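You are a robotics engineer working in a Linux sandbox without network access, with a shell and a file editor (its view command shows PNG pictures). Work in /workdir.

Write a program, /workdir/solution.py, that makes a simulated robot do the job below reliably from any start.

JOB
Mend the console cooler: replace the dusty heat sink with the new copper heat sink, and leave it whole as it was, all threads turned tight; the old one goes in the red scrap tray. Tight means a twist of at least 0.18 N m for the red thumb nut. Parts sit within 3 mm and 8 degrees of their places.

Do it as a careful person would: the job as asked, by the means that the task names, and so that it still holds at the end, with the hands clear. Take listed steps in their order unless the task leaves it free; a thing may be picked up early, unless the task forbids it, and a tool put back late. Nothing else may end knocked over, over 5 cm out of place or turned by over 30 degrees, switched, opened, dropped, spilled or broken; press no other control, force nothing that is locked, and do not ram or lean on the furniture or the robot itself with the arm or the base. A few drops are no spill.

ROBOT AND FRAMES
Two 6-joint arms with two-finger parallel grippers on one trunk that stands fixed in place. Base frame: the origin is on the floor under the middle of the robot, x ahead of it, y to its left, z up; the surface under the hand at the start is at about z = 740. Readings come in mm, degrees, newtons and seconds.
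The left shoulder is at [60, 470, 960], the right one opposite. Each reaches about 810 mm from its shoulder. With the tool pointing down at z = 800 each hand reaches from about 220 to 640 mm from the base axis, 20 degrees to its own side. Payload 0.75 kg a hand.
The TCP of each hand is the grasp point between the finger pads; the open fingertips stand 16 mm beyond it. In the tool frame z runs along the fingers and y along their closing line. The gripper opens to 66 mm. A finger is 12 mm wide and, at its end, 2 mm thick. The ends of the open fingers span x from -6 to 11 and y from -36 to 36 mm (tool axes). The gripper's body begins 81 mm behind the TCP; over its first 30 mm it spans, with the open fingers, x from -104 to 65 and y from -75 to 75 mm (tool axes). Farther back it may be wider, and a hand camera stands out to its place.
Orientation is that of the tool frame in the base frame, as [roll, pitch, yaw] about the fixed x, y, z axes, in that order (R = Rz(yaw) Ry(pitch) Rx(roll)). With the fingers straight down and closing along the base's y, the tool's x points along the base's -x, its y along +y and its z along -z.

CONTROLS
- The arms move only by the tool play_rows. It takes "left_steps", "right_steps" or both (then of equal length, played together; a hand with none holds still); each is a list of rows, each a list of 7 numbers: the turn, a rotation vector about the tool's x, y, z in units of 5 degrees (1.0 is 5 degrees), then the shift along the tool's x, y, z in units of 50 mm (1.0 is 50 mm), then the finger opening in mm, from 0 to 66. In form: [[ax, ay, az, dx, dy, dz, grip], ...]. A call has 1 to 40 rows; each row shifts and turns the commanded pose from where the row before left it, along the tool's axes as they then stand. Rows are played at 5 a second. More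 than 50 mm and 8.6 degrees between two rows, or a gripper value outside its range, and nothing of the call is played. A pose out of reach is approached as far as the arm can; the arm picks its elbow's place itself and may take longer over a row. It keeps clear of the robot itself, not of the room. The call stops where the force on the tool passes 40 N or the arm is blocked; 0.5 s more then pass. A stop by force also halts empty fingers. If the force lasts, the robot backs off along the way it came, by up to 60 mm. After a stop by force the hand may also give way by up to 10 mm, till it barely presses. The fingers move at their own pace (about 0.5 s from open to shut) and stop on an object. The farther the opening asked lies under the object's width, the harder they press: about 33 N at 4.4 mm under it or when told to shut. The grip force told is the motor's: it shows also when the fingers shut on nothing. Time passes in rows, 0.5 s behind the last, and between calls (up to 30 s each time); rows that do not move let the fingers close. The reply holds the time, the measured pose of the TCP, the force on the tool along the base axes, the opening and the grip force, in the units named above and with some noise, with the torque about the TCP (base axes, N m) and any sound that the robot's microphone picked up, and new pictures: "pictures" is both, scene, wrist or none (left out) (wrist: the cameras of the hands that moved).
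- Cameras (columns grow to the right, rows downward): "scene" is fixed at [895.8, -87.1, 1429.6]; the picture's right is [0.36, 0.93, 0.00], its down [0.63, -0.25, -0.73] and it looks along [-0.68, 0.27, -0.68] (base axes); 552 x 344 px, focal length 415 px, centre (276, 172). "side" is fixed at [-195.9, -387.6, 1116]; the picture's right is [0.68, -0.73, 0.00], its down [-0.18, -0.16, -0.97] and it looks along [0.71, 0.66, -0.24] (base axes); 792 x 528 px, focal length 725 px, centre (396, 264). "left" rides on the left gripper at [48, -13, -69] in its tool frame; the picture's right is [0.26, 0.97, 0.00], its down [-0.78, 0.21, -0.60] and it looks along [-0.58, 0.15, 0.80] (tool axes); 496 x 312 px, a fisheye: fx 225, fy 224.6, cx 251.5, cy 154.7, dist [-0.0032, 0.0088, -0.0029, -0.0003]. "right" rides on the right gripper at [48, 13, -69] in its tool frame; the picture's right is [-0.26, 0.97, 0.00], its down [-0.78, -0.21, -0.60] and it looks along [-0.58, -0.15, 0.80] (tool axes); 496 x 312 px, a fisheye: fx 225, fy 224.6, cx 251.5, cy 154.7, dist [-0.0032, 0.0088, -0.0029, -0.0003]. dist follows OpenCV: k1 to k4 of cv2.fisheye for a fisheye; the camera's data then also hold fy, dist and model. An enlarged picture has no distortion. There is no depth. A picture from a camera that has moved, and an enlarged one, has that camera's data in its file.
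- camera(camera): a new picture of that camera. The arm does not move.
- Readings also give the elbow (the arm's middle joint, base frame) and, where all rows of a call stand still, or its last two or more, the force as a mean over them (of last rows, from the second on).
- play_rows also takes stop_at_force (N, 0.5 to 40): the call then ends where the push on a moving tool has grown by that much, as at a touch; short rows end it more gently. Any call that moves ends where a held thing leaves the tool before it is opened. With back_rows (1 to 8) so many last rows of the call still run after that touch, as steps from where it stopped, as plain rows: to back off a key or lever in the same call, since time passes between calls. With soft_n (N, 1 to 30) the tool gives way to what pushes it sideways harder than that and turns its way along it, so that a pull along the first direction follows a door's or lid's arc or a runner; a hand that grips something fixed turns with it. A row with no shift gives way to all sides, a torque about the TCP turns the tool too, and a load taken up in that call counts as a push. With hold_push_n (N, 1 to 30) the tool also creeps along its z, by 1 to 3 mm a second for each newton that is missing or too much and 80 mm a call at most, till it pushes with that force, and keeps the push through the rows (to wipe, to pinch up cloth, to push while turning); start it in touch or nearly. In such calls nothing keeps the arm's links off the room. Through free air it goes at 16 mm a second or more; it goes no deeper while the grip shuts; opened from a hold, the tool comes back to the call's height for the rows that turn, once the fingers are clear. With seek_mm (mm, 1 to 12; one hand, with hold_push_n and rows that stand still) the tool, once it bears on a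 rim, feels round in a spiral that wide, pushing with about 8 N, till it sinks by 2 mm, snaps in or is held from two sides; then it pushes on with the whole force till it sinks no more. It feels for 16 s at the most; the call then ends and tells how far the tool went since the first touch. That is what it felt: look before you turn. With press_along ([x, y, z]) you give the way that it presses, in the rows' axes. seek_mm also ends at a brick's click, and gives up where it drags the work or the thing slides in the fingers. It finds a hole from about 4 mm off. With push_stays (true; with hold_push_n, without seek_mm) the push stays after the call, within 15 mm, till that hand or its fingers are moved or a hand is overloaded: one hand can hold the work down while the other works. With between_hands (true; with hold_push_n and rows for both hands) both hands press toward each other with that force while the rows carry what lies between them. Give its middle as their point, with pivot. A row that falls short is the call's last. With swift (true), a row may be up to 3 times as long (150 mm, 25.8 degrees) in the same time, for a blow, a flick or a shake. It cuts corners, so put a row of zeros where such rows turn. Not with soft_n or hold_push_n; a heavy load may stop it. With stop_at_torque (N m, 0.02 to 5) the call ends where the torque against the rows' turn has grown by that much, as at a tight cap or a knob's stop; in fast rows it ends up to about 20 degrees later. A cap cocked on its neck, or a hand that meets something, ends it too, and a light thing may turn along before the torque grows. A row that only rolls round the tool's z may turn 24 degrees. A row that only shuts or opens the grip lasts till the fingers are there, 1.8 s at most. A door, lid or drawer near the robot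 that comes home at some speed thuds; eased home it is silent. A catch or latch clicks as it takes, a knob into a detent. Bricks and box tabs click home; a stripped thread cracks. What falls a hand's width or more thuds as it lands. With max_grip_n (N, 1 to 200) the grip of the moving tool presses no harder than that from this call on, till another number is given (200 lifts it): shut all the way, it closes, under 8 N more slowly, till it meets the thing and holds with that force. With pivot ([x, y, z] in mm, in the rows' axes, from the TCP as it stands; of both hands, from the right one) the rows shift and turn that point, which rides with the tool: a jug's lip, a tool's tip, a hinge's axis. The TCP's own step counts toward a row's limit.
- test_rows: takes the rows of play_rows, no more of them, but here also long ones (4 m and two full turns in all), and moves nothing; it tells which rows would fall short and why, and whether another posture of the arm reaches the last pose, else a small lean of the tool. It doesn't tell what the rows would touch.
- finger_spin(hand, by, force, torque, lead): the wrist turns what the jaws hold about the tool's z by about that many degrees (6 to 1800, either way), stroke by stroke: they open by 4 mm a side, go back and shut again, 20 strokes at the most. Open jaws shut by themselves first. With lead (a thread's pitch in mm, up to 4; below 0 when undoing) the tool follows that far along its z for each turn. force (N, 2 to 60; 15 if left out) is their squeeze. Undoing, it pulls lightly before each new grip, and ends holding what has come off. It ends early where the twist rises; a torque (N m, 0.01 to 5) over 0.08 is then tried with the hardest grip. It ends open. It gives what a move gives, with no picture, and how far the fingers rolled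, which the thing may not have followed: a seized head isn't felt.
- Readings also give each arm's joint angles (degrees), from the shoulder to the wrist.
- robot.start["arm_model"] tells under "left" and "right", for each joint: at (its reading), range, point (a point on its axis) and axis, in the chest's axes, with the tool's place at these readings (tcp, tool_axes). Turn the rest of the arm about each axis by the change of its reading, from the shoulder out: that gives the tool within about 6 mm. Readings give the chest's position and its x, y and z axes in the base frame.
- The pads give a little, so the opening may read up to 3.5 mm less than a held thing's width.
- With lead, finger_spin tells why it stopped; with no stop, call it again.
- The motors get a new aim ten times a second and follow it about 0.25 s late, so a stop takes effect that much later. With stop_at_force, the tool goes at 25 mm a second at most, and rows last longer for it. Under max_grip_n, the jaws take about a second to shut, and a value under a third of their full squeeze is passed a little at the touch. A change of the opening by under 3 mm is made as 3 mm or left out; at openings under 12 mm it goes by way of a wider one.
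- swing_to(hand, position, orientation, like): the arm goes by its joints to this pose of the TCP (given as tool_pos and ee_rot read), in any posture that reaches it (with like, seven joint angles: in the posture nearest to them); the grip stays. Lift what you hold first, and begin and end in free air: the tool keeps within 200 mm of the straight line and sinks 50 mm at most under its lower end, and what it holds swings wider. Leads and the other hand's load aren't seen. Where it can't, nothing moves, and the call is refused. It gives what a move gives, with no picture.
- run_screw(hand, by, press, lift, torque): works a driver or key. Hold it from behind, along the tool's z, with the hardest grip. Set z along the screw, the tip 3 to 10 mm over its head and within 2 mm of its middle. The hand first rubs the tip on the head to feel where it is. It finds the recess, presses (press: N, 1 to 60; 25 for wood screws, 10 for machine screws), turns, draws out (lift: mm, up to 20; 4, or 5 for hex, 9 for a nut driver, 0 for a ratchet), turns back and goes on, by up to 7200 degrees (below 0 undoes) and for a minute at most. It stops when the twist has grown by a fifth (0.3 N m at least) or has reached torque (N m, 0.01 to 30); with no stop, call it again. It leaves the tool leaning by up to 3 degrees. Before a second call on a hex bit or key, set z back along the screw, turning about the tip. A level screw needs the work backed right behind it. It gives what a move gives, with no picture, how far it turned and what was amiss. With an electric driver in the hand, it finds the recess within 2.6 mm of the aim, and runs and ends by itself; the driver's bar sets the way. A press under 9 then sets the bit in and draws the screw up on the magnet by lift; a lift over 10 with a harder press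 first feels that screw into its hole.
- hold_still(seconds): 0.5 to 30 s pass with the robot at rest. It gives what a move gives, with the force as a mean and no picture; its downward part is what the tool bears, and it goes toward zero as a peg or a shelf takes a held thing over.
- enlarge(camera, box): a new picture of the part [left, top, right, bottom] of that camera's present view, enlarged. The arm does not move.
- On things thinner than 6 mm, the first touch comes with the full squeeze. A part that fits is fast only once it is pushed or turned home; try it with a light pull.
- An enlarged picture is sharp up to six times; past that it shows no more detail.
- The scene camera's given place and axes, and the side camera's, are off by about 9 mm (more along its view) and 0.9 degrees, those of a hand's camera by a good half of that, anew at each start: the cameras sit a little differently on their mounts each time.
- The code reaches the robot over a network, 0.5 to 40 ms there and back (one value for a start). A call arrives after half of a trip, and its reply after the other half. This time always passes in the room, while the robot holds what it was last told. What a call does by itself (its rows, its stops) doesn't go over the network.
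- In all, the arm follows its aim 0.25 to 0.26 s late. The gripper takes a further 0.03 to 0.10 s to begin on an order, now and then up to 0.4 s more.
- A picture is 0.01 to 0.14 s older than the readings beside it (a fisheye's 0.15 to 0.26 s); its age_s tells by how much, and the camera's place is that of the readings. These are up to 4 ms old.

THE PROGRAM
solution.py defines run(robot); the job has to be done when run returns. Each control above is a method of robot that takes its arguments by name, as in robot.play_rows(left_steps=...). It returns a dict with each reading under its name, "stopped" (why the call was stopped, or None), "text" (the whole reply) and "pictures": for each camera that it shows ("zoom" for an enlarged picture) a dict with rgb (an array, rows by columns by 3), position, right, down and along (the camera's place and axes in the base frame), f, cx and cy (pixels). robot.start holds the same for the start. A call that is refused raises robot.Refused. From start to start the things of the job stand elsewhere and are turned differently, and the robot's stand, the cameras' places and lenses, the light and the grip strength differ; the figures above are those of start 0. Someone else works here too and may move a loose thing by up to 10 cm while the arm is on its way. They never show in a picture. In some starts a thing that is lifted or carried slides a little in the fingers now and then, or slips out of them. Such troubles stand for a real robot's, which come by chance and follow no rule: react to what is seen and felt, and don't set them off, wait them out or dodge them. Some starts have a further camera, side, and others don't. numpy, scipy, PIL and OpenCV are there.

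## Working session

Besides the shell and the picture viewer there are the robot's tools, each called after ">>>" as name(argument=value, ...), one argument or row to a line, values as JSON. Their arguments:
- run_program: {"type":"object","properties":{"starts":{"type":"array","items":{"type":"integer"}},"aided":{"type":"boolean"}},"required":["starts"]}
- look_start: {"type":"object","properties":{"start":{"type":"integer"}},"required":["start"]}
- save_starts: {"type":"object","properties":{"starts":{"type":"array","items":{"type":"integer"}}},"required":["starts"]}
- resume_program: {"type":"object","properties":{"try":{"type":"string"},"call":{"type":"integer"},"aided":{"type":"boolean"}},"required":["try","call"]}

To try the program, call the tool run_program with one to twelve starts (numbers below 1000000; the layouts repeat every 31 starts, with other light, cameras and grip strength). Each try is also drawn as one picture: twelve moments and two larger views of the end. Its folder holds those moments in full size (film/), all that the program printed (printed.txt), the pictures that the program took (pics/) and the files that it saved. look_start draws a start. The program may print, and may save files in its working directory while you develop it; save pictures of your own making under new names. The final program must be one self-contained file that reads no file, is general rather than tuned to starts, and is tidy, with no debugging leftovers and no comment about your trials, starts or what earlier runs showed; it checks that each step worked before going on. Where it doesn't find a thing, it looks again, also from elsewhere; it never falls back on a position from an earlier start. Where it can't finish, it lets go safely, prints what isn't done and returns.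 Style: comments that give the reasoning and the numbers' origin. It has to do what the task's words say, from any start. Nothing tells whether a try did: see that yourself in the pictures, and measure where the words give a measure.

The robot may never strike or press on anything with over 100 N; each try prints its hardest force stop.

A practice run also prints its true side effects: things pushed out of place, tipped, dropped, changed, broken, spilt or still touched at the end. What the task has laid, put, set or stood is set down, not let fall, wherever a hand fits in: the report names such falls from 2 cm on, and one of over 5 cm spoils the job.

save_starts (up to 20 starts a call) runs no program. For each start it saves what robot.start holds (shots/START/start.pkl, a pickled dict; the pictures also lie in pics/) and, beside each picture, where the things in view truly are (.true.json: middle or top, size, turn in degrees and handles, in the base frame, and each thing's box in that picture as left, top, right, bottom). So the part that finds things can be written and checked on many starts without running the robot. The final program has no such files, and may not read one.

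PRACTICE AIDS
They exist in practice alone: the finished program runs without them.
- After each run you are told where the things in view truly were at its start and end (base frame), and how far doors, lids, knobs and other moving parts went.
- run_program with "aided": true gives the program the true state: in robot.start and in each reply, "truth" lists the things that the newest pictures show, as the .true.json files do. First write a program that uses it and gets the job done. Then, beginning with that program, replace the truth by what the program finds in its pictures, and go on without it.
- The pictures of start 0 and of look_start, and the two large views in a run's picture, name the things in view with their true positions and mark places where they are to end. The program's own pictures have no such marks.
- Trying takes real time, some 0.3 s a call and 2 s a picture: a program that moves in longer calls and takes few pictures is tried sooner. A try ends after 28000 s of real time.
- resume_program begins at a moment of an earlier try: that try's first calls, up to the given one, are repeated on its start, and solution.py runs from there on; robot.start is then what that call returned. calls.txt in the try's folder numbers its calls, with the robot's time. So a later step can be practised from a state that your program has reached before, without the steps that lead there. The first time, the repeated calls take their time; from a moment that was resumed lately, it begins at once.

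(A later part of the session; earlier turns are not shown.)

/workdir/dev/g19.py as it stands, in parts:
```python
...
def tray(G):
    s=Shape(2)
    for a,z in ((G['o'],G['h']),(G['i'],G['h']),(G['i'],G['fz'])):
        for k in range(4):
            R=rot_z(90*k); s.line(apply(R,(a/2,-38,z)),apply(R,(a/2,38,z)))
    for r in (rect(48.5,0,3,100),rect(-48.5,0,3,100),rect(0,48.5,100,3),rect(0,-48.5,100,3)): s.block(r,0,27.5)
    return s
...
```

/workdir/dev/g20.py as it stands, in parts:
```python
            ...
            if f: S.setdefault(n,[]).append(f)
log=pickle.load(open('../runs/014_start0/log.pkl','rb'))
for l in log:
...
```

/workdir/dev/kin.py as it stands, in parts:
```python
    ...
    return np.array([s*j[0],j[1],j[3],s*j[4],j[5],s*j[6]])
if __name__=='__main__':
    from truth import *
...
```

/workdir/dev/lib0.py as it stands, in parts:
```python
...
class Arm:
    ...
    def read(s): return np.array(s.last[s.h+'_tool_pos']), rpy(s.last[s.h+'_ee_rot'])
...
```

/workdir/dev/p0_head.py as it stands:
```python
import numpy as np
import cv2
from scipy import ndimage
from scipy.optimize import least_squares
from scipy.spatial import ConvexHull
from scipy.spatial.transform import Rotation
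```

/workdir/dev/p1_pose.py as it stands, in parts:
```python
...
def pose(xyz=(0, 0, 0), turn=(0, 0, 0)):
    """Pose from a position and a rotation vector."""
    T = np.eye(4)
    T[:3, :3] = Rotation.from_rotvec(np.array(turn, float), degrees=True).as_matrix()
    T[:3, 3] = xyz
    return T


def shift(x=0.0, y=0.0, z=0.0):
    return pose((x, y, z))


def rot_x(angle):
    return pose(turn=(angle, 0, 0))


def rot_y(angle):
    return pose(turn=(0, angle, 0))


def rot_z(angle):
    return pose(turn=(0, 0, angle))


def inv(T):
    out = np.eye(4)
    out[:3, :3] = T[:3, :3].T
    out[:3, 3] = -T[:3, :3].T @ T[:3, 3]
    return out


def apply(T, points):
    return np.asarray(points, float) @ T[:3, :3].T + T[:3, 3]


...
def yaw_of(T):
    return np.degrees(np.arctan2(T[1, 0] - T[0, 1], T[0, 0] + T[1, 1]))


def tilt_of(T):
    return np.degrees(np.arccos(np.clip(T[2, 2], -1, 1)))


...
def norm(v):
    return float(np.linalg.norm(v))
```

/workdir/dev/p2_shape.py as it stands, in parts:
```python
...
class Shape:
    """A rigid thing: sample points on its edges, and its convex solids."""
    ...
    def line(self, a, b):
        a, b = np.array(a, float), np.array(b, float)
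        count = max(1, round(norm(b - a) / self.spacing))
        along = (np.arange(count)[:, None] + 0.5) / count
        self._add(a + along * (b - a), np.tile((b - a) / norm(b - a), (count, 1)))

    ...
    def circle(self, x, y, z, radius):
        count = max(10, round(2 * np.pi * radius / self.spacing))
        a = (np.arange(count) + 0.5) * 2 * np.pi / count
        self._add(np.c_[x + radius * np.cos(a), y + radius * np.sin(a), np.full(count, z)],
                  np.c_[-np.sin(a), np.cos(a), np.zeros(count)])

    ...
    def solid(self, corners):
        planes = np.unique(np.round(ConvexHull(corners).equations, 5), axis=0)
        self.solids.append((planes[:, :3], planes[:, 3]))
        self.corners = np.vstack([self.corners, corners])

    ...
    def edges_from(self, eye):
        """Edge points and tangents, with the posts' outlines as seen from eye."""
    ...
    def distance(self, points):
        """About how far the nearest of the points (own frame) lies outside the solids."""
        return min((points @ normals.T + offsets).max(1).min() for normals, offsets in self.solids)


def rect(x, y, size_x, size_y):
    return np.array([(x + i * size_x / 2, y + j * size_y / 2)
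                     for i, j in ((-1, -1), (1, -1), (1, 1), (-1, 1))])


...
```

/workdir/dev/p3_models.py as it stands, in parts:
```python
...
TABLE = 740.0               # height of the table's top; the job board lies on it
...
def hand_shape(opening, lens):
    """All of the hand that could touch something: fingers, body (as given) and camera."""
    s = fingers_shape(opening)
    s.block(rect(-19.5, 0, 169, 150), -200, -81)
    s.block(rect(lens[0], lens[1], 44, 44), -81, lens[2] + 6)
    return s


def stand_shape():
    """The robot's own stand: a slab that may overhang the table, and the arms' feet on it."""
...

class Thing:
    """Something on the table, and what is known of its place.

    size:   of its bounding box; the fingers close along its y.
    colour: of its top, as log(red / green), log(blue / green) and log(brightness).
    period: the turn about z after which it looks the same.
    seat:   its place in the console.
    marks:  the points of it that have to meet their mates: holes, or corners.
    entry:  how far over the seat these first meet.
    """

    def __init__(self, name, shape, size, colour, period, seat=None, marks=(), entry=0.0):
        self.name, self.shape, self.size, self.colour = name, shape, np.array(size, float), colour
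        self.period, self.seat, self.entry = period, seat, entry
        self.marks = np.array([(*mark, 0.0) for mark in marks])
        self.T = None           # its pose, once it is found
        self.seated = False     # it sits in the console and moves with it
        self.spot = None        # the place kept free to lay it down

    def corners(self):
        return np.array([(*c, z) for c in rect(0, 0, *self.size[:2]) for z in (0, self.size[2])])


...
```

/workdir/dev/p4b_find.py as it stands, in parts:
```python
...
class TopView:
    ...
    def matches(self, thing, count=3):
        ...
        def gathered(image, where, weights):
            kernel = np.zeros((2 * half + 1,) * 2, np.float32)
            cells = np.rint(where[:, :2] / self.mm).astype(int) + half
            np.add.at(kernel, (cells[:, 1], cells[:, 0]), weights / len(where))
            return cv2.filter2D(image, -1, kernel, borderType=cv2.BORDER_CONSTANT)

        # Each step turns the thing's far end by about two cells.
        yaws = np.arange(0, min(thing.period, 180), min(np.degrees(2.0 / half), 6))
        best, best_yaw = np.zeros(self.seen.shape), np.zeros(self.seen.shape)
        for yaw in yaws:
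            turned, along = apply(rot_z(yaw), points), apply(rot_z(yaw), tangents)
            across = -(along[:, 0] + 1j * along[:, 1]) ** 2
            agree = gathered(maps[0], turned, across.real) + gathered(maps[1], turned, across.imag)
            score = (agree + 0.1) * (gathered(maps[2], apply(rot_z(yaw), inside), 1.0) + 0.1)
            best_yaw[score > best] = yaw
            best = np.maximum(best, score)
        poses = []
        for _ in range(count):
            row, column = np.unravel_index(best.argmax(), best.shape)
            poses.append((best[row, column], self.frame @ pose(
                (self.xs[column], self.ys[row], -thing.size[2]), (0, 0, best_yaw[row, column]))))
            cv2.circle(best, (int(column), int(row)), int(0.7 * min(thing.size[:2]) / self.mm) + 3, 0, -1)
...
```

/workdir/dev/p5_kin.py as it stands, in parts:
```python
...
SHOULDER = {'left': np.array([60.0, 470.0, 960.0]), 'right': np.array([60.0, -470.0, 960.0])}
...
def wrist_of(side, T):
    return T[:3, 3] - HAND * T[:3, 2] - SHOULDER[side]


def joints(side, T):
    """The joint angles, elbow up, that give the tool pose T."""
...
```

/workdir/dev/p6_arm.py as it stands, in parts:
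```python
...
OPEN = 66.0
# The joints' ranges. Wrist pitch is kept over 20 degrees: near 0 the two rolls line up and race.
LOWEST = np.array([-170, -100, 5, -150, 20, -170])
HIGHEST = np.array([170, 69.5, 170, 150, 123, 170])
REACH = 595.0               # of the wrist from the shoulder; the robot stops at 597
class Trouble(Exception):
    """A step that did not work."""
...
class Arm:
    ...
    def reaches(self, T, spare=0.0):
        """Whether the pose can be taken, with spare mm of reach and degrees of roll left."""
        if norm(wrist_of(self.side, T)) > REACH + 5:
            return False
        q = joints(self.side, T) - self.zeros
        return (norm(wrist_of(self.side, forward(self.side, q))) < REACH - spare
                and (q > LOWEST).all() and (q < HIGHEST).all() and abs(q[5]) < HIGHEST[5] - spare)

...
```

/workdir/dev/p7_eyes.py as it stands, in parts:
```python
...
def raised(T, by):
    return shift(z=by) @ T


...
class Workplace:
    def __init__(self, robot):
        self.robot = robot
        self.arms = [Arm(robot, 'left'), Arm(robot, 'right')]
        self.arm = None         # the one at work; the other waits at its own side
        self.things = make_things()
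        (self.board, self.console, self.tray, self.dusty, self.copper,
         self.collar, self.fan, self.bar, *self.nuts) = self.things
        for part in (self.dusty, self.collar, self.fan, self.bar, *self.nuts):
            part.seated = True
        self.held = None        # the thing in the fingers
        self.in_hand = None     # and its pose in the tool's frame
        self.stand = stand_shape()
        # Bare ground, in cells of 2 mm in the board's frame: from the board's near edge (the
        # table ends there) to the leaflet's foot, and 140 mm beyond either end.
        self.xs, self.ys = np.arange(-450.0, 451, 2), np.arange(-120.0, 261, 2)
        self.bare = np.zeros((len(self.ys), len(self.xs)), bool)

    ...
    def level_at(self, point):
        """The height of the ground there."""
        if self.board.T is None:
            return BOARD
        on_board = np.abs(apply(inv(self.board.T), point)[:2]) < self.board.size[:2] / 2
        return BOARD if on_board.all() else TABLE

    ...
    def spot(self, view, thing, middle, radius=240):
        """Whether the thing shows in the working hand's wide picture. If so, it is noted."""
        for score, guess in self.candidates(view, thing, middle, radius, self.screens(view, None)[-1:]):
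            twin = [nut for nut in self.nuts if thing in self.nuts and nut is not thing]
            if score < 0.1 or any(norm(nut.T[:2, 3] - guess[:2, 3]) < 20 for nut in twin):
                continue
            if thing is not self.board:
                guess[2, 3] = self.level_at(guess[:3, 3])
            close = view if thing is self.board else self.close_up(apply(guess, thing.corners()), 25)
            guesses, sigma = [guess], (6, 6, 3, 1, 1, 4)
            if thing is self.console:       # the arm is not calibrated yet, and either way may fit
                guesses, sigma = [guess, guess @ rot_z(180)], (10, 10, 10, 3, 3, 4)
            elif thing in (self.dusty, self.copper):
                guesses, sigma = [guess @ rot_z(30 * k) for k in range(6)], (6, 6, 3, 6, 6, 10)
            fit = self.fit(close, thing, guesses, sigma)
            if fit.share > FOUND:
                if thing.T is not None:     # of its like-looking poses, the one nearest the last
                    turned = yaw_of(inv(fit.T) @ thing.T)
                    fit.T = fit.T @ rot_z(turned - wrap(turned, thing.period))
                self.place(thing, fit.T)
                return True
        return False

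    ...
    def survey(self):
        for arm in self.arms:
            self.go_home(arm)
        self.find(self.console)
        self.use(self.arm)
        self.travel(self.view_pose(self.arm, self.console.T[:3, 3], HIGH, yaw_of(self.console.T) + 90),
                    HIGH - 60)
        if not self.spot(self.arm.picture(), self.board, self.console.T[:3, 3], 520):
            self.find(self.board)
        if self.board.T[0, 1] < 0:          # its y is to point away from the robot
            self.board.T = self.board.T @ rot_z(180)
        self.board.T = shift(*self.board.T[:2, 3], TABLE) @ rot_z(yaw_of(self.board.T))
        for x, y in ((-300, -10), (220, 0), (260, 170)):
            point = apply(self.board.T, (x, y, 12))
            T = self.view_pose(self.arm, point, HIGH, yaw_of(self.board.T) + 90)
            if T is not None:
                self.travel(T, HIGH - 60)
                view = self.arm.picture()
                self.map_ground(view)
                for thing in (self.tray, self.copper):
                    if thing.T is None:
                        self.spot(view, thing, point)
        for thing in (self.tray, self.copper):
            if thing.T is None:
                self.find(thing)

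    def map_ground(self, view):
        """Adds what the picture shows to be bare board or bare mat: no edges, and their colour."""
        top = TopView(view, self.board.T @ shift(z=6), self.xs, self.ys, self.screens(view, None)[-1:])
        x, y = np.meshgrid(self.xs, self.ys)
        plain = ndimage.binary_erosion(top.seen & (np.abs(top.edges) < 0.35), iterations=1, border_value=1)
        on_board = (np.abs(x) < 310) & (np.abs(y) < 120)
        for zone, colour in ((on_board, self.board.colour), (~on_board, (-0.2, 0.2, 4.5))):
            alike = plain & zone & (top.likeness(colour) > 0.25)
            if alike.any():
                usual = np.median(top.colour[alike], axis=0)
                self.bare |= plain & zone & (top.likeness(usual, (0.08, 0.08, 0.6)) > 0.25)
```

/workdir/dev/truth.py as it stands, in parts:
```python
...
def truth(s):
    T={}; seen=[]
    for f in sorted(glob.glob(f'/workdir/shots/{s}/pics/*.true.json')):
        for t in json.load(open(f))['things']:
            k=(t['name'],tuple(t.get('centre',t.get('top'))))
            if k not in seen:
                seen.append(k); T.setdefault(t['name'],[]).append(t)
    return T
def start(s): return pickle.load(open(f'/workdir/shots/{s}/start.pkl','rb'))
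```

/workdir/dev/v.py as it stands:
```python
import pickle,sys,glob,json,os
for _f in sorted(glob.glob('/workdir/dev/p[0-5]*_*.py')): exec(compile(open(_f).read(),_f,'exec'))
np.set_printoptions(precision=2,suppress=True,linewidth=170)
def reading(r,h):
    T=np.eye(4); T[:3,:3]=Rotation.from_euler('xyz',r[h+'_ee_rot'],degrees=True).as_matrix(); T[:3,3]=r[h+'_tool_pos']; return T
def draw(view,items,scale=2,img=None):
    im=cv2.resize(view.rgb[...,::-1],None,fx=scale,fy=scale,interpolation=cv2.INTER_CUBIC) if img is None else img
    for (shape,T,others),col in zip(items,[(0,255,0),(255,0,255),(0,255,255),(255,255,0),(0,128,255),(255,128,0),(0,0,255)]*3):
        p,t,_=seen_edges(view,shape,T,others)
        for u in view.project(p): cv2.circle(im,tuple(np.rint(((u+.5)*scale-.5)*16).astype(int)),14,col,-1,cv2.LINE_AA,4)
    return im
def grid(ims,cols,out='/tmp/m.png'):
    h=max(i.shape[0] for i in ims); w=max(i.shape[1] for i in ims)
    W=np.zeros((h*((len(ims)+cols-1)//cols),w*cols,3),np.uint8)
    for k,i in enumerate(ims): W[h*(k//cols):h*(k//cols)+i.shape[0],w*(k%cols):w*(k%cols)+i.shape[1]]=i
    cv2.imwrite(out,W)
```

>>> run_program(
  starts=[0,5],
  aided=true,
)

```text
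start 0: the program ran to its end; ended at 73 s after 45 calls; force stops 0; side effects: none; picture: runs/015_start0/film.png
truly, at the start (base frame, mm): open games console middle [369.0, 101.0, 801.0], turned -86.0 degrees; copper heat sink middle [449.0, -75.0, 768.0], turned -17.0 degrees; blue air collar middle [374.0, 102.0, 813.0], turned -86.0 degrees; processor fan middle [374.0, 102.0, 822.0], turned -86.0 degrees; clamp bar middle [374.0, 102.0, 834.0], turned -86.0 degrees; red thumb nut middle [371.0, 149.0, 846.0], turned -86.0 degrees; red thumb nut middle [377.0, 54.0, 846.0], turned -86.0 degrees; dusty heat sink middle [374.0, 102.0, 787.0], turned -86.0 degrees; scrap tray top [416.0, 305.0, 756.0], turned -91.0 degrees; beige job board middle [356.0, 62.0, 746.0], turned -91.0 degrees; console cooler leaflet middle [635.0, 13.0, 873.0], turned -102.0 degrees; red scrap tray middle [416.0, 305.0, 766.0], turned -91.0 degrees
truly, at the end (base frame, mm): open games console middle [369.0, 101.0, 801.0], turned -86.0 degrees; copper heat sink middle [449.0, -75.0, 768.0], turned -17.0 degrees; blue air collar middle [374.0, 102.0, 813.0], turned -86.0 degrees; processor fan middle [374.0, 102.0, 822.0], turned -86.0 degrees; clamp bar middle [374.0, 102.0, 834.0], turned -86.0 degrees; red thumb nut middle [371.0, 149.0, 846.0], turned -86.0 degrees; red thumb nut middle [377.0, 54.0, 846.0], turned -86.0 degrees; dusty heat sink middle [374.0, 102.0, 787.0], turned -86.0 degrees; scrap tray top [416.0, 305.0, 756.0], turned -91.0 degrees; beige job board middle [356.0, 62.0, 746.0], turned -91.0 degrees; console cooler leaflet middle [635.0, 13.0, 873.0], turned -102.0 degrees
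a turn about the tool's z of: [170.0, -170.0]"]
   3     6    TEXT None ["right joints allow a turn about the tool's z of: [170.0, -170.0]"]
   4     6   cand p0 console [('0.21', 371, 100), ('0.10', 344, -332), ('0.08', 344, 445)]
   5     8    TEXT None ["right joints allow a turn about the tool's z of: [170.0, -170.0]"]
   6    11    TEXT None ["left joints allow a turn about the tool's z of: [170.0, -170.0]"]
   8    12   cand p1 console [('0.10', 374, 106), ('0.05', 491, 43), ('0.04', 554, 217)]
  10    13   fit p2 console 0.73 1187 moved [   2.4   -1.5   13.6    3.2   -2.8 -178.8]
  11    15    TEXT None ["left joints allow a turn about the tool's z of: [170.0, -170.0]"]
  16    22    TEXT None ["left joints allow a turn about the tool's z of: [70.0, -270.0]"]
  19    29    TEXT None ["left joints allow a turn about the tool's z of: [230.0, -110.0]"]
  22    34    TEXT None ["left joints allow a turn about the tool's z of: [320.0, -20.0]"]
  25    41    TEXT None ["left joints allow a turn about the tool's z of: [150.0, -190.0]"]
  27    42 calibrated left [ 0.78 -0.14  0.24 -3.35 -0.39  1.62] [ 45.07  -4.29 -56.3 ] console [373.47  97.36 752.  ] -86.1
  28    47    TEXT None ["left joints allow a turn about the tool's z of: [230.0, -110.0]"]
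  30    48   cand p9 job board [('0.33', 357, 57), ('0.26', 600, 123), ('0.22', 630, -86)]
  30    48   fit p9 job board 0.85 132 moved [ 1.7  1.2 -2.3  0.   0.4 -0.6]
  31    54    TEXT None ["left joints allow a turn about the tool's z of: [190.0, -150.0]"]
  33    55   cand p10 scrap tray [('0.39', 413, 302), ('0.06', 497, 302), ('0.06', 339, 159)]
  35    56   fit p11 scrap tray 0.85 162 moved [ 3.1  0.1  0.5  0.5  0.9 -1.2]
  35    56   cand p11 copper heat sink [('0.11', 395, 231), ('0.09', 195, 573), ('0.09', 411, 351)]
  37    58   fit p12 copper heat sink 0.21 997 moved [  6.4   3.6   0.1   7.3 -11.   -0.5]
  38    64    TEXT None ["left joints allow a turn about the tool's z of: [240.0, -100.0]"]
  40    66   cand p13 copper heat sink [('0.18', 442, -79), ('0.11', 204, 50), ('0.11', 483, -94)]
  42    68   fit p14 copper heat sink 0.92 1023 moved [ 0.9 -5.4 -2.4 -0.4 -0.3 85.7]
  43    72    TEXT None ["left joints allow a turn about the tool's z of: [230.0, -110.0]"]
  45    73 job board [356.3   59.09 740.  ] -91.3 0.0
  45    73 console [373.47  97.36 752.  ] -86.1 0.0
  45    73 scrap tray [416.34 302.36 752.49] -1.2 1.0
  45    73 copper heat sink [448.18 -80.15 749.61] 163.5 0.4
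cpu 14.994193677

start 5: the program ran to its end; ended at 79 s after 48 calls; force stops 0; side effects: none; picture: runs/015_start5/film.png
truly, at the start (base frame, mm): open games console middle [358.0, -128.0, 801.0], turned -133.0 degrees; copper heat sink middle [273.0, -431.0, 764.0], turned 38.0 degrees; blue air collar middle [362.0, -131.0, 813.0], turned -133.0 degrees; processor fan middle [362.0, -131.0, 822.0], turned -133.0 degrees; clamp bar middle [362.0, -131.0, 834.0], turned -133.0 degrees; red thumb nut middle [395.0, -96.0, 846.0], turned -133.0 degrees; red thumb nut middle [329.0, -166.0, 846.0], turned -133.0 degrees; dusty heat sink middle [362.0, -131.0, 787.0], turned -133.0 degrees; scrap tray top [529.0, -43.0, 756.0], turned -133.0 degrees; console cooler leaflet middle [554.0, -426.0, 873.0], turned -147.0 degrees; beige job board middle [321.0, -184.0, 746.0], turned -133.0 degrees; red scrap tray middle [529.0, -43.0, 766.0], turned -133.0 degrees
truly, at the end (base frame, mm): open games console middle [358.0, -128.0, 801.0], turned -133.0 degrees; copper heat sink middle [273.0, -431.0, 764.0], turned 38.0 degrees; blue air collar middle [362.0, -131.0, 813.0], turned -133.0 degrees; processor fan middle [362.0, -131.0, 822.0], turned -133.0 degrees; clamp bar middle [362.0, -131.0, 834.0], turned -133.0 degrees; red thumb nut middle [395.0, -96.0, 846.0], turned -133.0 degrees; red thumb nut middle [329.0, -166.0, 846.0], turned -133.0 degrees; dusty heat sink middle [362.0, -131.0, 787.0], turned -133.0 degrees; scrap tray top [529.0, -43.0, 756.0], turned -133.0 degrees; console cooler leaflet middle [554.0, -426.0, 873.0], turned -147.0 degrees; beige job board middle [321.0, -184.0, 746.0], turned -133.0 degrees
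ool's z of: [170.0, -170.0]"]
   4     6   cand p0 console [('0.27', 353, -125), ('0.08', 602, 229), ('0.07', 377, 7)]
   5     9    TEXT None ["right joints allow a turn about the tool's z of: [170.0, -170.0]"]
   7    10   cand p1 console [('0.16', 356, -101), ('0.05', 476, -11), ('0.04', 440, -227)]
   9    12   fit p2 console 0.75 1179 moved [ -3.4  -7.3   8.6  -4.   -3.8 179.9]
  10    14    TEXT None ["right joints allow a turn about the tool's z of: [170.0, -170.0]"]
  15    21    TEXT None ["right joints allow a turn about the tool's z of: [70.0, -270.0]"]
  18    28    TEXT None ["right joints allow a turn about the tool's z of: [230.0, -110.0]"]
  21    33    TEXT None ["right joints allow a turn about the tool's z of: [320.0, -20.0]"]
  24    40    TEXT None ["right joints allow a turn about the tool's z of: [150.0, -190.0]"]
  26    41 calibrated right [ 0.78  0.32 -0.23 -2.67  2.62 -3.75] [ 47.73  10.37 -64.9 ] console [ 354.46 -133.9   752.  ] -133.3
  27    45    TEXT None ["right joints allow a turn about the tool's z of: [70.0, -270.0]"]
  29    46   cand p9 job board [('0.26', 314, -188), ('0.26', 545, -284), ('0.23', 608, -497)]
  29    46   fit p9 job board 0.56 131 moved [ 1.7  0.9 -3.7  0.  -0.3  0.5]
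  30    52    TEXT None ["right joints allow a turn about the tool's z of: [70.0, -270.0]"]
  32    53   cand p10 scrap tray [('0.72', 522, -45), ('0.09', 466, -98), ('0.07', 469, 6)]
  34    54   fit p11 scrap tray 0.87 162 moved [-1.   1.6  2.2  1.4 -1.2  1.2]
  34    54   cand p11 copper heat sink [('0.11', 303, 6), ('0.11', 465, 3), ('0.10', 316, -39)]
  36    56   fit p12 copper heat sink 0.25 1024 moved [ 6.3  2.1  3.7 12.8 -2.3  5.9]
  38    60   fit p13 copper heat sink 0.19 1012 moved [-10.4   3.7   0.7   2.4  -4.4  -3.3]
  40    64   fit p14 copper heat sink 0.36 927 moved [-30.1 -10.   -9.7  -5.5   1.   -2. ]
  41    70    TEXT None ["right joints allow a turn about the tool's z of: [60.0, -280.0]"]
  43    71   cand p15 copper heat sink [('0.12', 258, -423), ('0.08', 229, -391), ('0.07', 265, -229)]
  45    73   fit p16 copper heat sink 0.93 1023 moved [-2.2 -9.5 -3.5 16.6  1.7 -7.7]
  46    78    TEXT None ["right joints allow a turn about the tool's z of: [120.0, -220.0]"]
  48    79 job board [ 314.97 -187.02  740.  ] -132.9 0.0
  48    79 console [ 354.46 -133.9   752.  ] -133.3 0.0
  48    79 scrap tray [520.51 -45.57 754.2 ] 47.1 1.9
  48    79 copper heat sink [ 263.41 -431.48  748.54] 37.3 16.7
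cpu 20.267570642000003
```

```bash
cd /workdir/dev; cat > sv.py <<'E'
"sv.py run cols size pics... : the logged pictures with their fits"
from v import *
def load(run):
    d=pickle.load(open(glob.glob('/workdir/runs/'+run+'*')[0]+'/log.pkl','rb'))
    return d
def pic(d,k):
    p=dict(d['pics'][k][1]); p['rgb']=cv2.imdecode(p['rgb'],1); return p
def render(d,k,size,fits=True):
    p=pic(d,k); im=np.clip((p['rgb'][...,::-1]/245.)**.7*255,0,255).astype(np.uint8); sc=size/im.shape[1]
    im=cv2.resize(im,None,fx=sc,fy=sc,interpolation=cv2.INTER_AREA if sc<1 else cv2.INTER_CUBIC); txt='p%d c%d'%(k,d['pics'][k][0])
    for f,col in zip([f for f in d['fits'] if f['pic']==k and fits],[(0,255,0),(255,0,255),(0,255,255),(255,255,0)]*3):
        for u in f['px'][::2]: cv2.circle(im,tuple(np.rint(((u+.5)*sc-.5)*16).astype(int)),11,col,-1,cv2.LINE_AA,4)
        txt+=' %s %.2f'%(f['name'].split()[0][:4]+f['name'].split()[-1][:3],f['share'])
    cv2.putText(im,txt,(4,14),0,.45,(0,255,255),1,cv2.LINE_AA); return im
if __name__=='__main__':
    d=load(sys.argv[1])
    grid([render(d,int(k.rstrip('n')),int(sys.argv[3]),k[-1]!='n') for k in sys.argv[4:]],int(sys.argv[2]))
E
python3 - <<'E'
import sys; sys.path.insert(0,'/workdir/dev')
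from sv import *
ims=[]
for r,ks in (('015_start0',(10,13)),('015_start5',(15,17))):
    d=load(r); ims+=[render(d,k,496) for k in ks]+[cv2.cvtColor(d['bare'][::-1].astype(np.uint8)*255,cv2.COLOR_GRAY2BGR)]
grid(ims,3)
E
```

```text
(no output)
```

View /tmp/m.png

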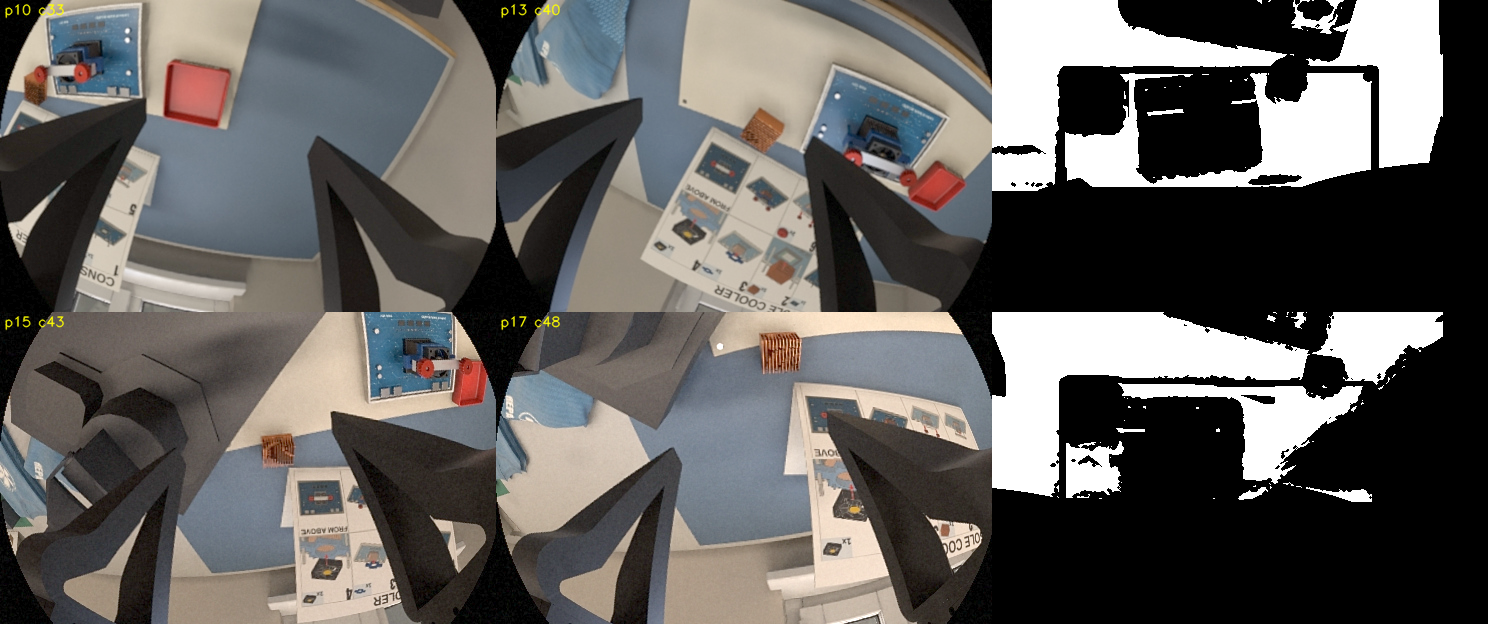

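```bash
cd /workdir/dev; python3 - <<'E'
s=open('p4b_find.py').read()
s=s.replace("score = (agree + 0.1) * (gathered(maps[2], apply(rot_z(yaw), inside), 1.0) + 0.1)","score = (agree + 0.2) * (gathered(maps[2], apply(rot_z(yaw), inside), 1.0) + 0.03)")
open('p4b_find.py','w').write(s)
s=open('p3_models.py').read()
s=s.replace('''class Thing:''','''def leaflet_shape():
    """The leaflet on its prop, leaning back from the middle of its foot."""
    s = Shape(10.0)
    s.solid([(x, y, z) for x in (-215, 215) for y, z in ((0, 0), (195, 0), (175, 265))])
    for x in (-215, 215):
        s.line((x, 0, 0), (x, 175, 265))
    return s


class Thing:''')
open('p3_models.py','w').write(s)
s=open('p7_eyes.py').read()
s=s.replace("self.stand = stand_shape()","self.fixtures = [(stand_shape(), np.eye(4))]\n        self.leaflet = None     # its pose")
s=s.replace('''np.arange(-120.0, 261, 2)
        self.bare = np.zeros((len(self.ys), len(self.xs)), bool)''','''np.arange(-120.0, 341, 2)
        self.bare, self.seen = np.zeros((2, len(self.ys), len(self.xs)), bool)''')
s=s.replace("table ends there) to the leaflet's foot, and","table ends there) to behind the leaflet's foot, and")
s=s.replace('''                        self.spot(view, thing, point)
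        for thing''','''                        self.spot(view, thing, point)
        self.bare = ndimage.binary_closing(np.pad(self.bare, 2, 'edge'))[2:-2, 2:-2]    # grain
        self.find_leaflet()
        for thing''')
s=s.replace("((-300, -10), (220, 0), (260, 170))","((-300, -10), (-60, 180), (260, 170), (220, 0))")
s=s.replace("        on_board = (np.abs(x) < 310)","        self.seen |= top.seen\n        on_board = (np.abs(x) < 310)")
s=s.replace("score < 0.1 or","score < 0.12 or")
s+='''
    def find_leaflet(self):
        """Its foot is the line behind the board with bare mat before it and none behind it."""
        covered = np.where(self.bare, -1, self.seen * 1) * (self.ys > 130)[:, None]
        across, back = np.mgrid[-200:201:20, -22.5:60:15].reshape(2, -1)
        x, y, yaw = np.mgrid[-200:201:10, 130:300:4, -24:25:2].reshape(3, -1, 1)
        spots = x + 1j * y + (across + 1j * back) * np.exp(1j * np.radians(yaw))
        cells = [(spots.imag - self.ys[0]) / 2, (spots.real - self.xs[0]) / 2]
        best = (ndimage.map_coordinates(covered, cells, order=0) @ np.sign(back)).argmax()
        self.leaflet = self.board.T @ pose((x[best, 0], y[best, 0], 0), (0, 0, yaw[best, 0]))
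        self.fixtures.append((leaflet_shape(), self.leaflet))
'''
open('p7_eyes.py','w').write(s)
s=open('p6_arm.py').read()
s=s.replace("LOWEST = np.array([-170, -100, 5, -150, 20, -170])\nHIGHEST = np.array([170, 69.5, 170, 150, 123, 170])","LOWEST = np.array([-170, -100, 5, -150, 20, -169])\nHIGHEST = np.array([170, 69.5, 170, 150, 123, 169])")
open('p6_arm.py','w').write(s)
E
cat > p8_plan.py <<'E'


# ---------------------------------------------------------------------------
# Planning: which arm, which grasp, and where a part is laid down
# ---------------------------------------------------------------------------

def grasp_of(thing, turn, lean):
    """The tool's pose in the thing's frame. It leans about the closing line, so the pads lie flat.

    The fingertips go down to 3 mm over a flat part's foot, and 10 mm down a heat sink, where the
    camera still clears the studs. A nut is held on the tool's axis, so that rolling spins it true;
    all else in the middle of the pads.
    """
    tips = max(3.0, thing.size[2] - 10 if thing.size[2] > 20 else 0) + 5 * abs(np.sin(np.radians(lean)))
    return (rot_z(turn) @ shift(z=tips) @ rot_y(180 + lean)
            @ shift(-0.5 if thing.period == 20 else -2.8, 0, -16))


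def opening_for(thing):
    return min(thing.size[1] + 14, OPEN)


class Planner(Workplace):
    def clearance(self, arm, T, thing):
        """The room round the open hand at that pose, the thing it is after left aside."""
        hand = hand_shape(opening_for(thing), arm.mount[:3, 3])
        room = apply(T, hand.corners)[:, 2].min() - TABLE
        for shape, place in self.fixtures + [(other.shape, other.T) for other in self.things
                                             if other is not thing and other.T is not None]:
            points = np.vstack([shape.edges_from((1000, 0, 0))[0][::2], shape.corners])
            room = min(room, hand.distance(apply(inv(T) @ place, points)),
                       shape.distance(apply(inv(place) @ T, hand.corners)))
        return room

    def can_hold(self, arm, thing, place, grasp, room=2.0, spare=4.0):
        """Whether the arm can hold the thing at that place, and lift it clear of it."""
        T = place @ grasp
        lift = 15 + (thing.entry if self.in_console(place) else 0)
        return (arm.reaches(T, spare) and arm.reaches(raised(T, lift), spare)
                and self.clearance(arm, T, thing) >= room)

    def in_console(self, place):
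        return (np.abs(apply(inv(self.console.T), place[:3, 3])[:2]) < (108, 88)).all()

    def grasps(self, thing, places, room):
        """(arm, grasp, place) that suit any of the places: upright ones and the working arm first."""
        turns = range(0, 360, 30 if thing in self.nuts else 180)
        choices = sorted(((abs(lean) + (0 if arm is self.arm else 6 if arm.calibrated else 14),
                           k, turn, lean) for k, arm in enumerate(self.arms) for turn in turns
                          for lean in range(-45, 46, 3)))
        for _, group in itertools.groupby(choices, key=lambda choice: choice[0]):
            options = [(self.arms[k], grasp_of(thing, turn, lean), place)
                       for _, k, turn, lean in group for place in places]
            options = [o for o in options if o[0].reaches(o[2] @ o[1])]
            options.sort(key=lambda o: abs(joints(o[0].side, o[2] @ o[1])[5]))
            yield from (o for o in options if self.can_hold(o[0], thing, o[2], o[1], room))

    def seats(self, thing):
        """Its poses in the console. The new sink may go either way round, a nut any way."""
        turns = range(0, 360, 30) if thing in self.nuts else (0, 180) if thing is self.copper else (0,)
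        return [self.console.T @ thing.seat @ rot_z(turn) for turn in turns]

    def tray_places(self):
        """Poses on the tray's floor: in the middle, or drawn 14 mm towards a side or corner."""
        return [self.tray.T @ pose((x, y, 4), (0, 0, turn)) for x, y, step in
                [(0, 0, 15)] + [(x, y, 90) for x in (-14, 14) for y in (-14, 14)]
                for turn in range(0, 360, step)]

    def free_spots(self, thing):
        """Poses on bare ground with room for the thing and the fingers, the handiest first."""
        free, to_board = self.bare.astype(np.uint8), inv(self.board.T)
        for other in self.things[1:]:
            for place in (other.T, other.spot):
                if other is not thing and place is not None:
                    size = other.size[:2] + (6, 6 if other in (self.console, self.tray) else 24)
                    corners = apply(to_board @ place, [(*c, 0) for c in rect(0, 0, *size)])[:, :2]
                    cv2.fillConvexPoly(free, np.int32((corners - (self.xs[0], self.ys[0])) / 2), 0)
        near = (self.console.T if thing.spot is None else thing.spot)[:2, 3]
        spots = []
        for turn in range(0, 180, 15):
            cells = apply(rot_z(turn), [(*c, 0) for c in rect(0, 0, *(thing.size[:2] + (8, 24)) / 2)])
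            kernel = cv2.fillConvexPoly(np.zeros((81, 81), np.uint8), np.int32(cells[:, :2] + 40.5), 1)
            fits = cv2.erode(free, kernel, borderType=cv2.BORDER_CONSTANT, borderValue=0)
            for row, column in 4 * np.argwhere(fits[::4, ::4]):
                point = apply(self.board.T, (self.xs[column], self.ys[row], 0))
                # Only before the leaflet, so that no straight way between two places crosses it.
                if apply(inv(self.leaflet), point)[1] < -20:
                    spots.append((norm(point[:2] - near), turn, *point[:2], self.level_at(point)))
        for _, turn, *point in sorted(spots):
            for half in (0, 180):
                yield pose(point, (0, 0, yaw_of(self.board.T) + turn + half))

    def parking(self, arm, thing, grasp, room):
        """Free spots where the arm can lay the thing down, with no roll near its stops."""
        for spot in self.free_spots(thing):
            if (arm.reaches(spot @ grasp, 25) and abs(joints(arm.side, spot @ grasp)[5]) < 150
                    and self.can_hold(arm, thing, spot, grasp, room)):
                yield spot

    def plan(self, thing, goals):
        """(arm, grasp, place, whether that is a goal) for the next move of the thing.

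        With no goals, the place is a free spot. If no one grasp suits both where the thing lies
        and a goal, it is a free spot from which another grasp does.
        """
        for room in (2.0, -2.0):
            holds = list(itertools.islice(self.grasps(thing, [thing.T], room), 24))
            for arm, grasp, _ in holds:
                if goals is None:
                    for spot in self.parking(arm, thing, grasp, room):
                        return arm, grasp, spot, True
                    continue
                for goal in sorted(goals, key=lambda goal: abs(joints(arm.side, goal @ grasp)[5])
                                   + 5 * norm(goal[:3, 3] - goals[0][:3, 3])):
                    if self.can_hold(arm, thing, goal, grasp, room):
                        return arm, grasp, goal, True
            onward = list(itertools.islice(self.grasps(thing, goals or [], room), 4))
            for arm, grasp, _ in holds[:2] if onward else []:
                for spot in self.parking(arm, thing, grasp, room):
                    if any(self.can_hold(other, thing, spot, regrasp, room + 4, 12)
                           for other, regrasp, _ in onward):
                        return arm, grasp, spot, False
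        raise Trouble(f'there is no way to move the {thing.name}')
E
sed -i '1i import itertools\n' p0_head.py
cat > g22.py <<'E'
"offline: plans for all layouts, with the bare map drawn from the truth"
from v import *
from truth import *
import time
for f in ('p6_arm.py','p7_eyes.py','p8_plan.py'): exec(compile(open(f).read(),f,'exec'))
class R: pass
def world(s):
    T=truth(s); r=R(); r.start=start(s); W=Planner(r)
    def P(n,z): t=T[n][0]; return pose((*t['centre'][:2],z),(0,0,t['yaw']))
    W.board.T=P('beige job board',740); W.place(W.console,P('clamp bar',752)); W.tray.T=P('red scrap tray',752); W.copper.T=P('copper heat sink',752)
    cu=T['copper heat sink'][0]
    if cu['tilt']>3: W.copper.T=shift(*cu['centre'])@W.board.T@inv(shift(*W.board.T[:3,3]))@rot_x(-cu['tilt'])@rot_z(cu['yaw']-yaw_of(W.board.T))@shift(z=-16)
    W.leaflet=(P('console cooler leaflet',740) if 'console cooler leaflet' in T else W.board.T@shift(0,290))@shift(0,-96); W.fixtures.append((leaflet_shape(),W.leaflet))
    x,y=np.meshgrid(W.xs,W.ys); p=apply(W.board.T,np.stack([x,y,0*x],-1)); l=apply(inv(W.leaflet),p)
    edge=np.abs(np.maximum(np.abs(x)-310,np.abs(y)-120))<6
    W.bare=~edge&(p[...,0]>200)&~((l[...,1]>-5)&(np.abs(l[...,0])<225))&(x<400)
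    for t,m in ((W.console,12),(W.tray,12),(W.copper,14)): W.bare&=~(np.abs(apply(inv(t.T),p)[...,:2])<t.size[:2]/2+m).all(-1)
    W.arm=min(W.arms,key=lambda a:norm(SHOULDER[a.side]-W.console.T[:3,3])); W.arm.calibrated=True
    for a in W.arms: a.mount[:3,3]=(46,a.mount[1,3],-60)
    return W
def show(W,t,goals):
    out=''
    for k in range(3):
        try: arm,g,P,fin=W.plan(t,goals() if goals else None)
        except Trouble: return out+'FAIL'
        lean=180-tilt_of(g); b=apply(inv(W.board.T),P[:3,3]); 
        out+='%s%d'%(arm.side[0],round(lean))+('' if goals and fin else '(%d,%d)'%(b[0],b[1]))+('' if fin else '>')
        if W.clearance(arm,t.T@g,t)<2 or W.clearance(arm,P@g,t)<2: out+='!'
        t.T=P; t.seated=False; W.arm=arm; arm.calibrated=True
        if fin: return out
if __name__=='__main__':
  for s in map(int,sys.argv[1:] or range(31)):
    W=world(s); t0=time.time(); o=[]
    for t in (W.collar,W.dusty,W.bar,W.fan,*W.nuts):
        try: t.spot=next(W.parking(W.arm,t,grasp_of(t,0,0),2))
        except StopIteration: o.append('nospot '+t.name)
    for t in (*W.nuts,W.bar,W.fan,W.collar): o.append(show(W,t,None))
    o.append('| tray '+show(W,W.dusty,W.tray_places)); W.dusty.spot=None
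    o.append('| cu '+show(W,W.copper,lambda:W.seats(W.copper))+' |')
    for t in (W.collar,W.fan,W.bar,*W.nuts): o.append(show(W,t,lambda:W.seats(t)))
    print(s,' '.join(o),'%.0fs'%(time.time()-t0),flush=True)
E
timeout 550 python3 g22.py
```

```text
0 l0(45,-96) l0(110,-56) l0(-186,152) l0(-234,208) l0(-226,-48) | tray l0 | cu l30 | l0 l0 l0 l0 l0 4sTraceback (most recent call last):
  File "/workdir/dev/g22.py", line 38, in <module>
    o.append('| tray '+show(W,W.dusty,W.tray_places)); W.dusty.spot=None
             ~~~~~~~~~^~~~~~~~~~~~~~~~~~~~~~~~~~~~~~
TypeError: can only concatenate str (not "NoneType") to str
```

```bash
cd /workdir/dev; python3 - <<'E'
s=open('p8_plan.py').read()
s=s.replace('''            holds = list(itertools.islice(self.grasps(thing, [thing.T], room), 24))
            for arm, grasp, _ in holds:
''','''            holds = []
            for arm, grasp, _ in self.grasps(thing, [thing.T], room):
                holds.append((arm, grasp))
''').replace("for arm, grasp, _ in holds[:2] if onward","for arm, grasp in holds[:2] if onward")
open('p8_plan.py','w').write(s)
E
sed -i 's/        if fin: return out/        if fin: return out\n    return out+"LOOP"/' g22.py; timeout 570 python3 g22.py
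```

```text
0 l0(45,-96) l0(110,-56) l0(-186,152) l0(-234,208) l0(-226,-48) | tray l0 | cu l30 | l0 l0 l0 l0 l0 3s
1 nospot air collar r0(-82,-96) r0(109,-40) r0(-34,152) r0(69,160) r3(270,183) | tray r0(126,24)>r30 | cu r0 | r3 r0 r0 r0 r0 3s
2 r6(246,-96) r0(246,152) r0(254,40) r0(286,200) r0(358,-40) | tray l0 | cu r0 | r0 r0 r0 r6 r0 3s
3 r0(94,96) r0(126,56) r0(70,152) r0(214,-7) r0(134,-31) | tray r0(-34,160)>r33 | cu r0 | r0 r0 r0 r0 r0 3s
4 l0(-378,72) l0(-394,-72) l0(-338,104) l0(-346,-80) l0(-218,-56) | tray l0 | cu r12 | l0 l0 l0 l0 l0 3s
5 r0(6,192) r0(-65,216) r0(38,152) r0(-146,160) r0(94,24) | tray r15 | cu FAIL | r0 r0 r0 r0 r0 3s
6 r0(-121,56) r0(150,144) r0(102,192) r0(-90,160) r0(14,167) | tray r30 | cu r0 | r0 r0 r0 r0 r0 3s
7 nospot air collar nospot fan r0(70,-96) r0(110,-24) r0(-41,151) r18(-193,-48) FAIL | tray r27 | cu r0 | r0 r12 r0 r0 r0 12s
8 r0(-138,-40) r0(-114,96) r0(-98,152) r0(86,160) r0(166,16) | tray r30 | cu r0 | r0 r0 r0 r0 r0 2s
9 l0(-337,8) l0(-337,-48) l0(-113,151) l0(-289,168) l0(-241,-55) | tray l0 | cu r15 | l0 l0 l0 l0 l0 3s
10 nospot air collar r0(13,-95) r0(101,8) r0(45,151) r0(-137,159) FAIL | tray r21 | cu r0 | r0 r0 r0 r0 r0 7s
11 l0(-274,-40) l6(-346,-96) l0(-337,-8) l0(-345,96) l0(-186,-48) | tray l0 | cu FAIL | l0 l0 l0 l0 l6 3s
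12 l0(-338,56) l0(-337,-80) l0(-233,152) l0(-354,-8) l0(-210,-64) | tray l0 | cu r6 | l0 l0 l0 l0 l0 3s
13 l0(-265,-39) l0(-274,-87) l0(-282,152) l0(109,-79) l0(-153,168) | tray l0 | cu l9 | l0 l0 l0 l0 l0 3s
14 l0(-154,80) l0(-314,152) l0(-105,151) l0(-346,0) l0(-234,-48) | tray l0 | cu r6 | l0 l0 l0 l0 l0 3s
15 l0(-378,72) l0(-378,128) l0(-338,104) l0(-346,-80) l0(-226,-72) | tray l0 | cu r15 | l0 l0 l0 l0 l0 3s
16 l0(-82,-95) l3(-162,72) l0(-226,152) l0(-346,24) l0(-218,-48) | tray l0 | cu r6 | l0 l0 l0 l0 l3 3s
17 nospot clamp bar nospot fan r0(46,144) r0(102,80) r9(-146,192) r12(-194,-48) r0(-42,184) | tray r21 | cu r0 | r0 r6 r0 r0 r0 9s
18 l0(-274,-40) l12(-266,152) l0(-154,48) l0(-346,79) l0(-186,-56) | tray l0 | cu r30 | l0 l0 l0 l0 l12 3s
19 l0(-338,56) l0(-338,-79) l0(-154,152) l0(-346,-15) l0(-234,-48) | tray l0 | cu FAIL | l0 l0 l0 l0 l0 3s
20 l0(-66,-96) l3(-121,-96) l0(-337,24) l0(-282,167) l0(-233,-48) | tray l0 | cu r0 | l0 l0 l0 l0 l3 3s
21 l0(-282,192) l3(-338,80) l0(-258,152) l0(-346,8) l0(-218,-48) | tray l0 | cu r0 | l0 l0 l0 l0 l3 2s
22 l0(-146,88) l0(-266,-31) l0(-210,152) l0(-346,32) l0(-178,-48) | tray l0 | cu r0 | l0 l0 l0 l0 l0 3s
23 l0(-114,96) l0(-138,151) l0(-338,-8) l0(-258,-48) l0(-162,-56) | tray l0 | cu r3 | l0 l0 l0 l0 l0 3s
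24 l0(-154,24) l0(-154,80) l0(-194,152) l0(-290,168) l0(-194,-48) | tray l0 | cu r9 | l0 l0 l0 l0 l0 3s
25 r0(22,192) r0(78,192) r0(53,152) r0(-130,159) r0(118,32) | tray r15 | cu r0 | r0 r0 r0 r0 r0 2s
26 l0(-50,96) l0(-106,96) l0(-337,-15) l0(-153,32) l0(-169,-47) | tray l0 | cu r12 | l0 l0 l0 l0 l0 3s
27 r0(190,160) r0(286,0) r0(246,-16) r0(270,176) r0(182,-16) | tray l0 | cu r0 | r0 r0 r0 r0 r0 3s
28 l0(-241,152) l3(-282,152) l0(-145,48) l0(-194,168) l0(-202,-56) | tray l0 | cu r3 | l0 l0 l0 l0 l3 3s
29 l0(-282,-40) l3(-250,151) l0(-106,152) l0(-201,168) l0(-193,-48) | tray l0 | cu r0 | l0 l0 l0 l0 l3 3s
30 r0(117,-95) r0(173,-79) r0(133,151) r0(237,0) r0(5,167) | tray r45! | cu r0 | r0 r0 r0 r0 r0 6s
```

```bash
cd /workdir/dev; sed -i 's/LOWEST = np.array(\[-170, -100, 5, -150, 20, -169\])/LOWEST = np.array([-170, -100, 5, -150, 12, -169])/; s/kept over 20 degrees/kept over 12 degrees/' p6_arm.py; cat > g23.py <<'E'
from g22 import *
for s in (5,11,19):
    W=world(s); t=W.copper; print(s,tilt_of(t.T),t.T[:3,2])
    for turn in (0,180):
      for lean in (-21,-12,0,12,21):
        a=W.arms[1]; G=t.T@grasp_of(t,turn,lean); print('  ',turn,lean,a.reaches(G),joints('right',G).round(),round(norm(wrist_of('right',G))),round(W.clearance(a,G,t)))
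ims=[]
for s in (1,7,10,17,5,30):
    W=world(s); im=cv2.cvtColor(W.bare.astype(np.uint8)*200,cv2.COLOR_GRAY2BGR)
    x,y=np.meshgrid(W.xs,W.ys); p=apply(W.board.T,np.stack([x,y,0*x],-1)); d=np.linalg.norm(p[...,:2]-SHOULDER['right'][:2],axis=-1)
    im[(d>570)|(d<150)]//=2; im[np.abs(apply(inv(W.leaflet),p)[...,1]+20)<1]=(0,0,255)
    ims.append(im[::-1].copy())
grid(ims,3)
E
python3 g23.py
```

```text
5 16.99999999999999 [ 0.21 -0.2   0.96]
   0 -21 False [ -8.  78.  11.  25.  89. -43.] 883 20
   0 -12 False [ -7.  78.  11.  19.  96. -42.] 908 20
   0 0 False [ -5.  78.  11.  11. 104. -41.] 940 19
   0 12 False [ -3.  78.  11.   3. 113. -42.] 973 19
   0 21 False [ -2.  79.  11.  -3. 119. -44.] 995 19
   180 -21 False [ -2.  79.  11.  -3. 119. 136.] 991 19
   180 -12 False [ -3.  78.  11.   3. 113. 138.] 969 19
   180 0 False [ -5.  78.  11.  11. 104. 138.] 936 19
   180 12 False [ -7.  78.  11.  19.  96. 138.] 903 20
   180 21 False [ -8.  78.  11.  25.  89. 137.] 879 20
11 15.999999999999924 [ 0.27 -0.02  0.96]
   0 -21 False [ 31.  79.  11.  31. 101. -83.] 1086 23
   0 -12 False [ 33.  78.  11.  22. 102. -83.] 1089 23
   0 0 False [ 35.  78.  11.  11. 103. -84.] 1094 23
   0 12 False [ 38.  78.  11.  -1. 104. -84.] 1099 25
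   0 21 False [ 39.  78.  11. -10. 105. -85.] 1102 25
   180 -21 False [ 39.  78.  11. -10. 105.  95.] 1102 25
   180 -12 False [ 37.  78.  11.  -1. 104.  96.] 1098 25
   180 0 False [ 35.  78.  11.  10. 103.  96.] 1093 23
   180 12 False [ 33.  78.  11.  22. 102.  96.] 1089 23
   180 21 False [ 31.  79.  11.  31. 101.  96.] 1085 23
19 22.000000000000046 [0.37 0.   0.93]
   0 -21 False [ 35.  79.  11.  28.  93. -42.] 1089 19
   0 -12 False [ 36.  78.  11.  22.  99. -41.] 1114 19
   0 0 False [ 38.  78.  11.  14. 108. -42.] 1146 18
   0 12 False [ 40.  79.  11.   6. 116. -43.] 1177 18
   0 21 False [ 41.  79.  11.  -1. 122. -46.] 1199 18
   180 -21 False [ 41.  79.  11.  -1. 122. 134.] 1195 18
   180 -12 False [ 39.  78.  11.   6. 116. 136.] 1174 18
   180 0 False [ 38.  78.  11.  14. 108. 138.] 1142 18
   180 12 False [ 36.  78.  11.  22.  99. 138.] 1110 19
   180 21 False [ 35.  79.  11.  28.  93. 138.] 1085 19
```

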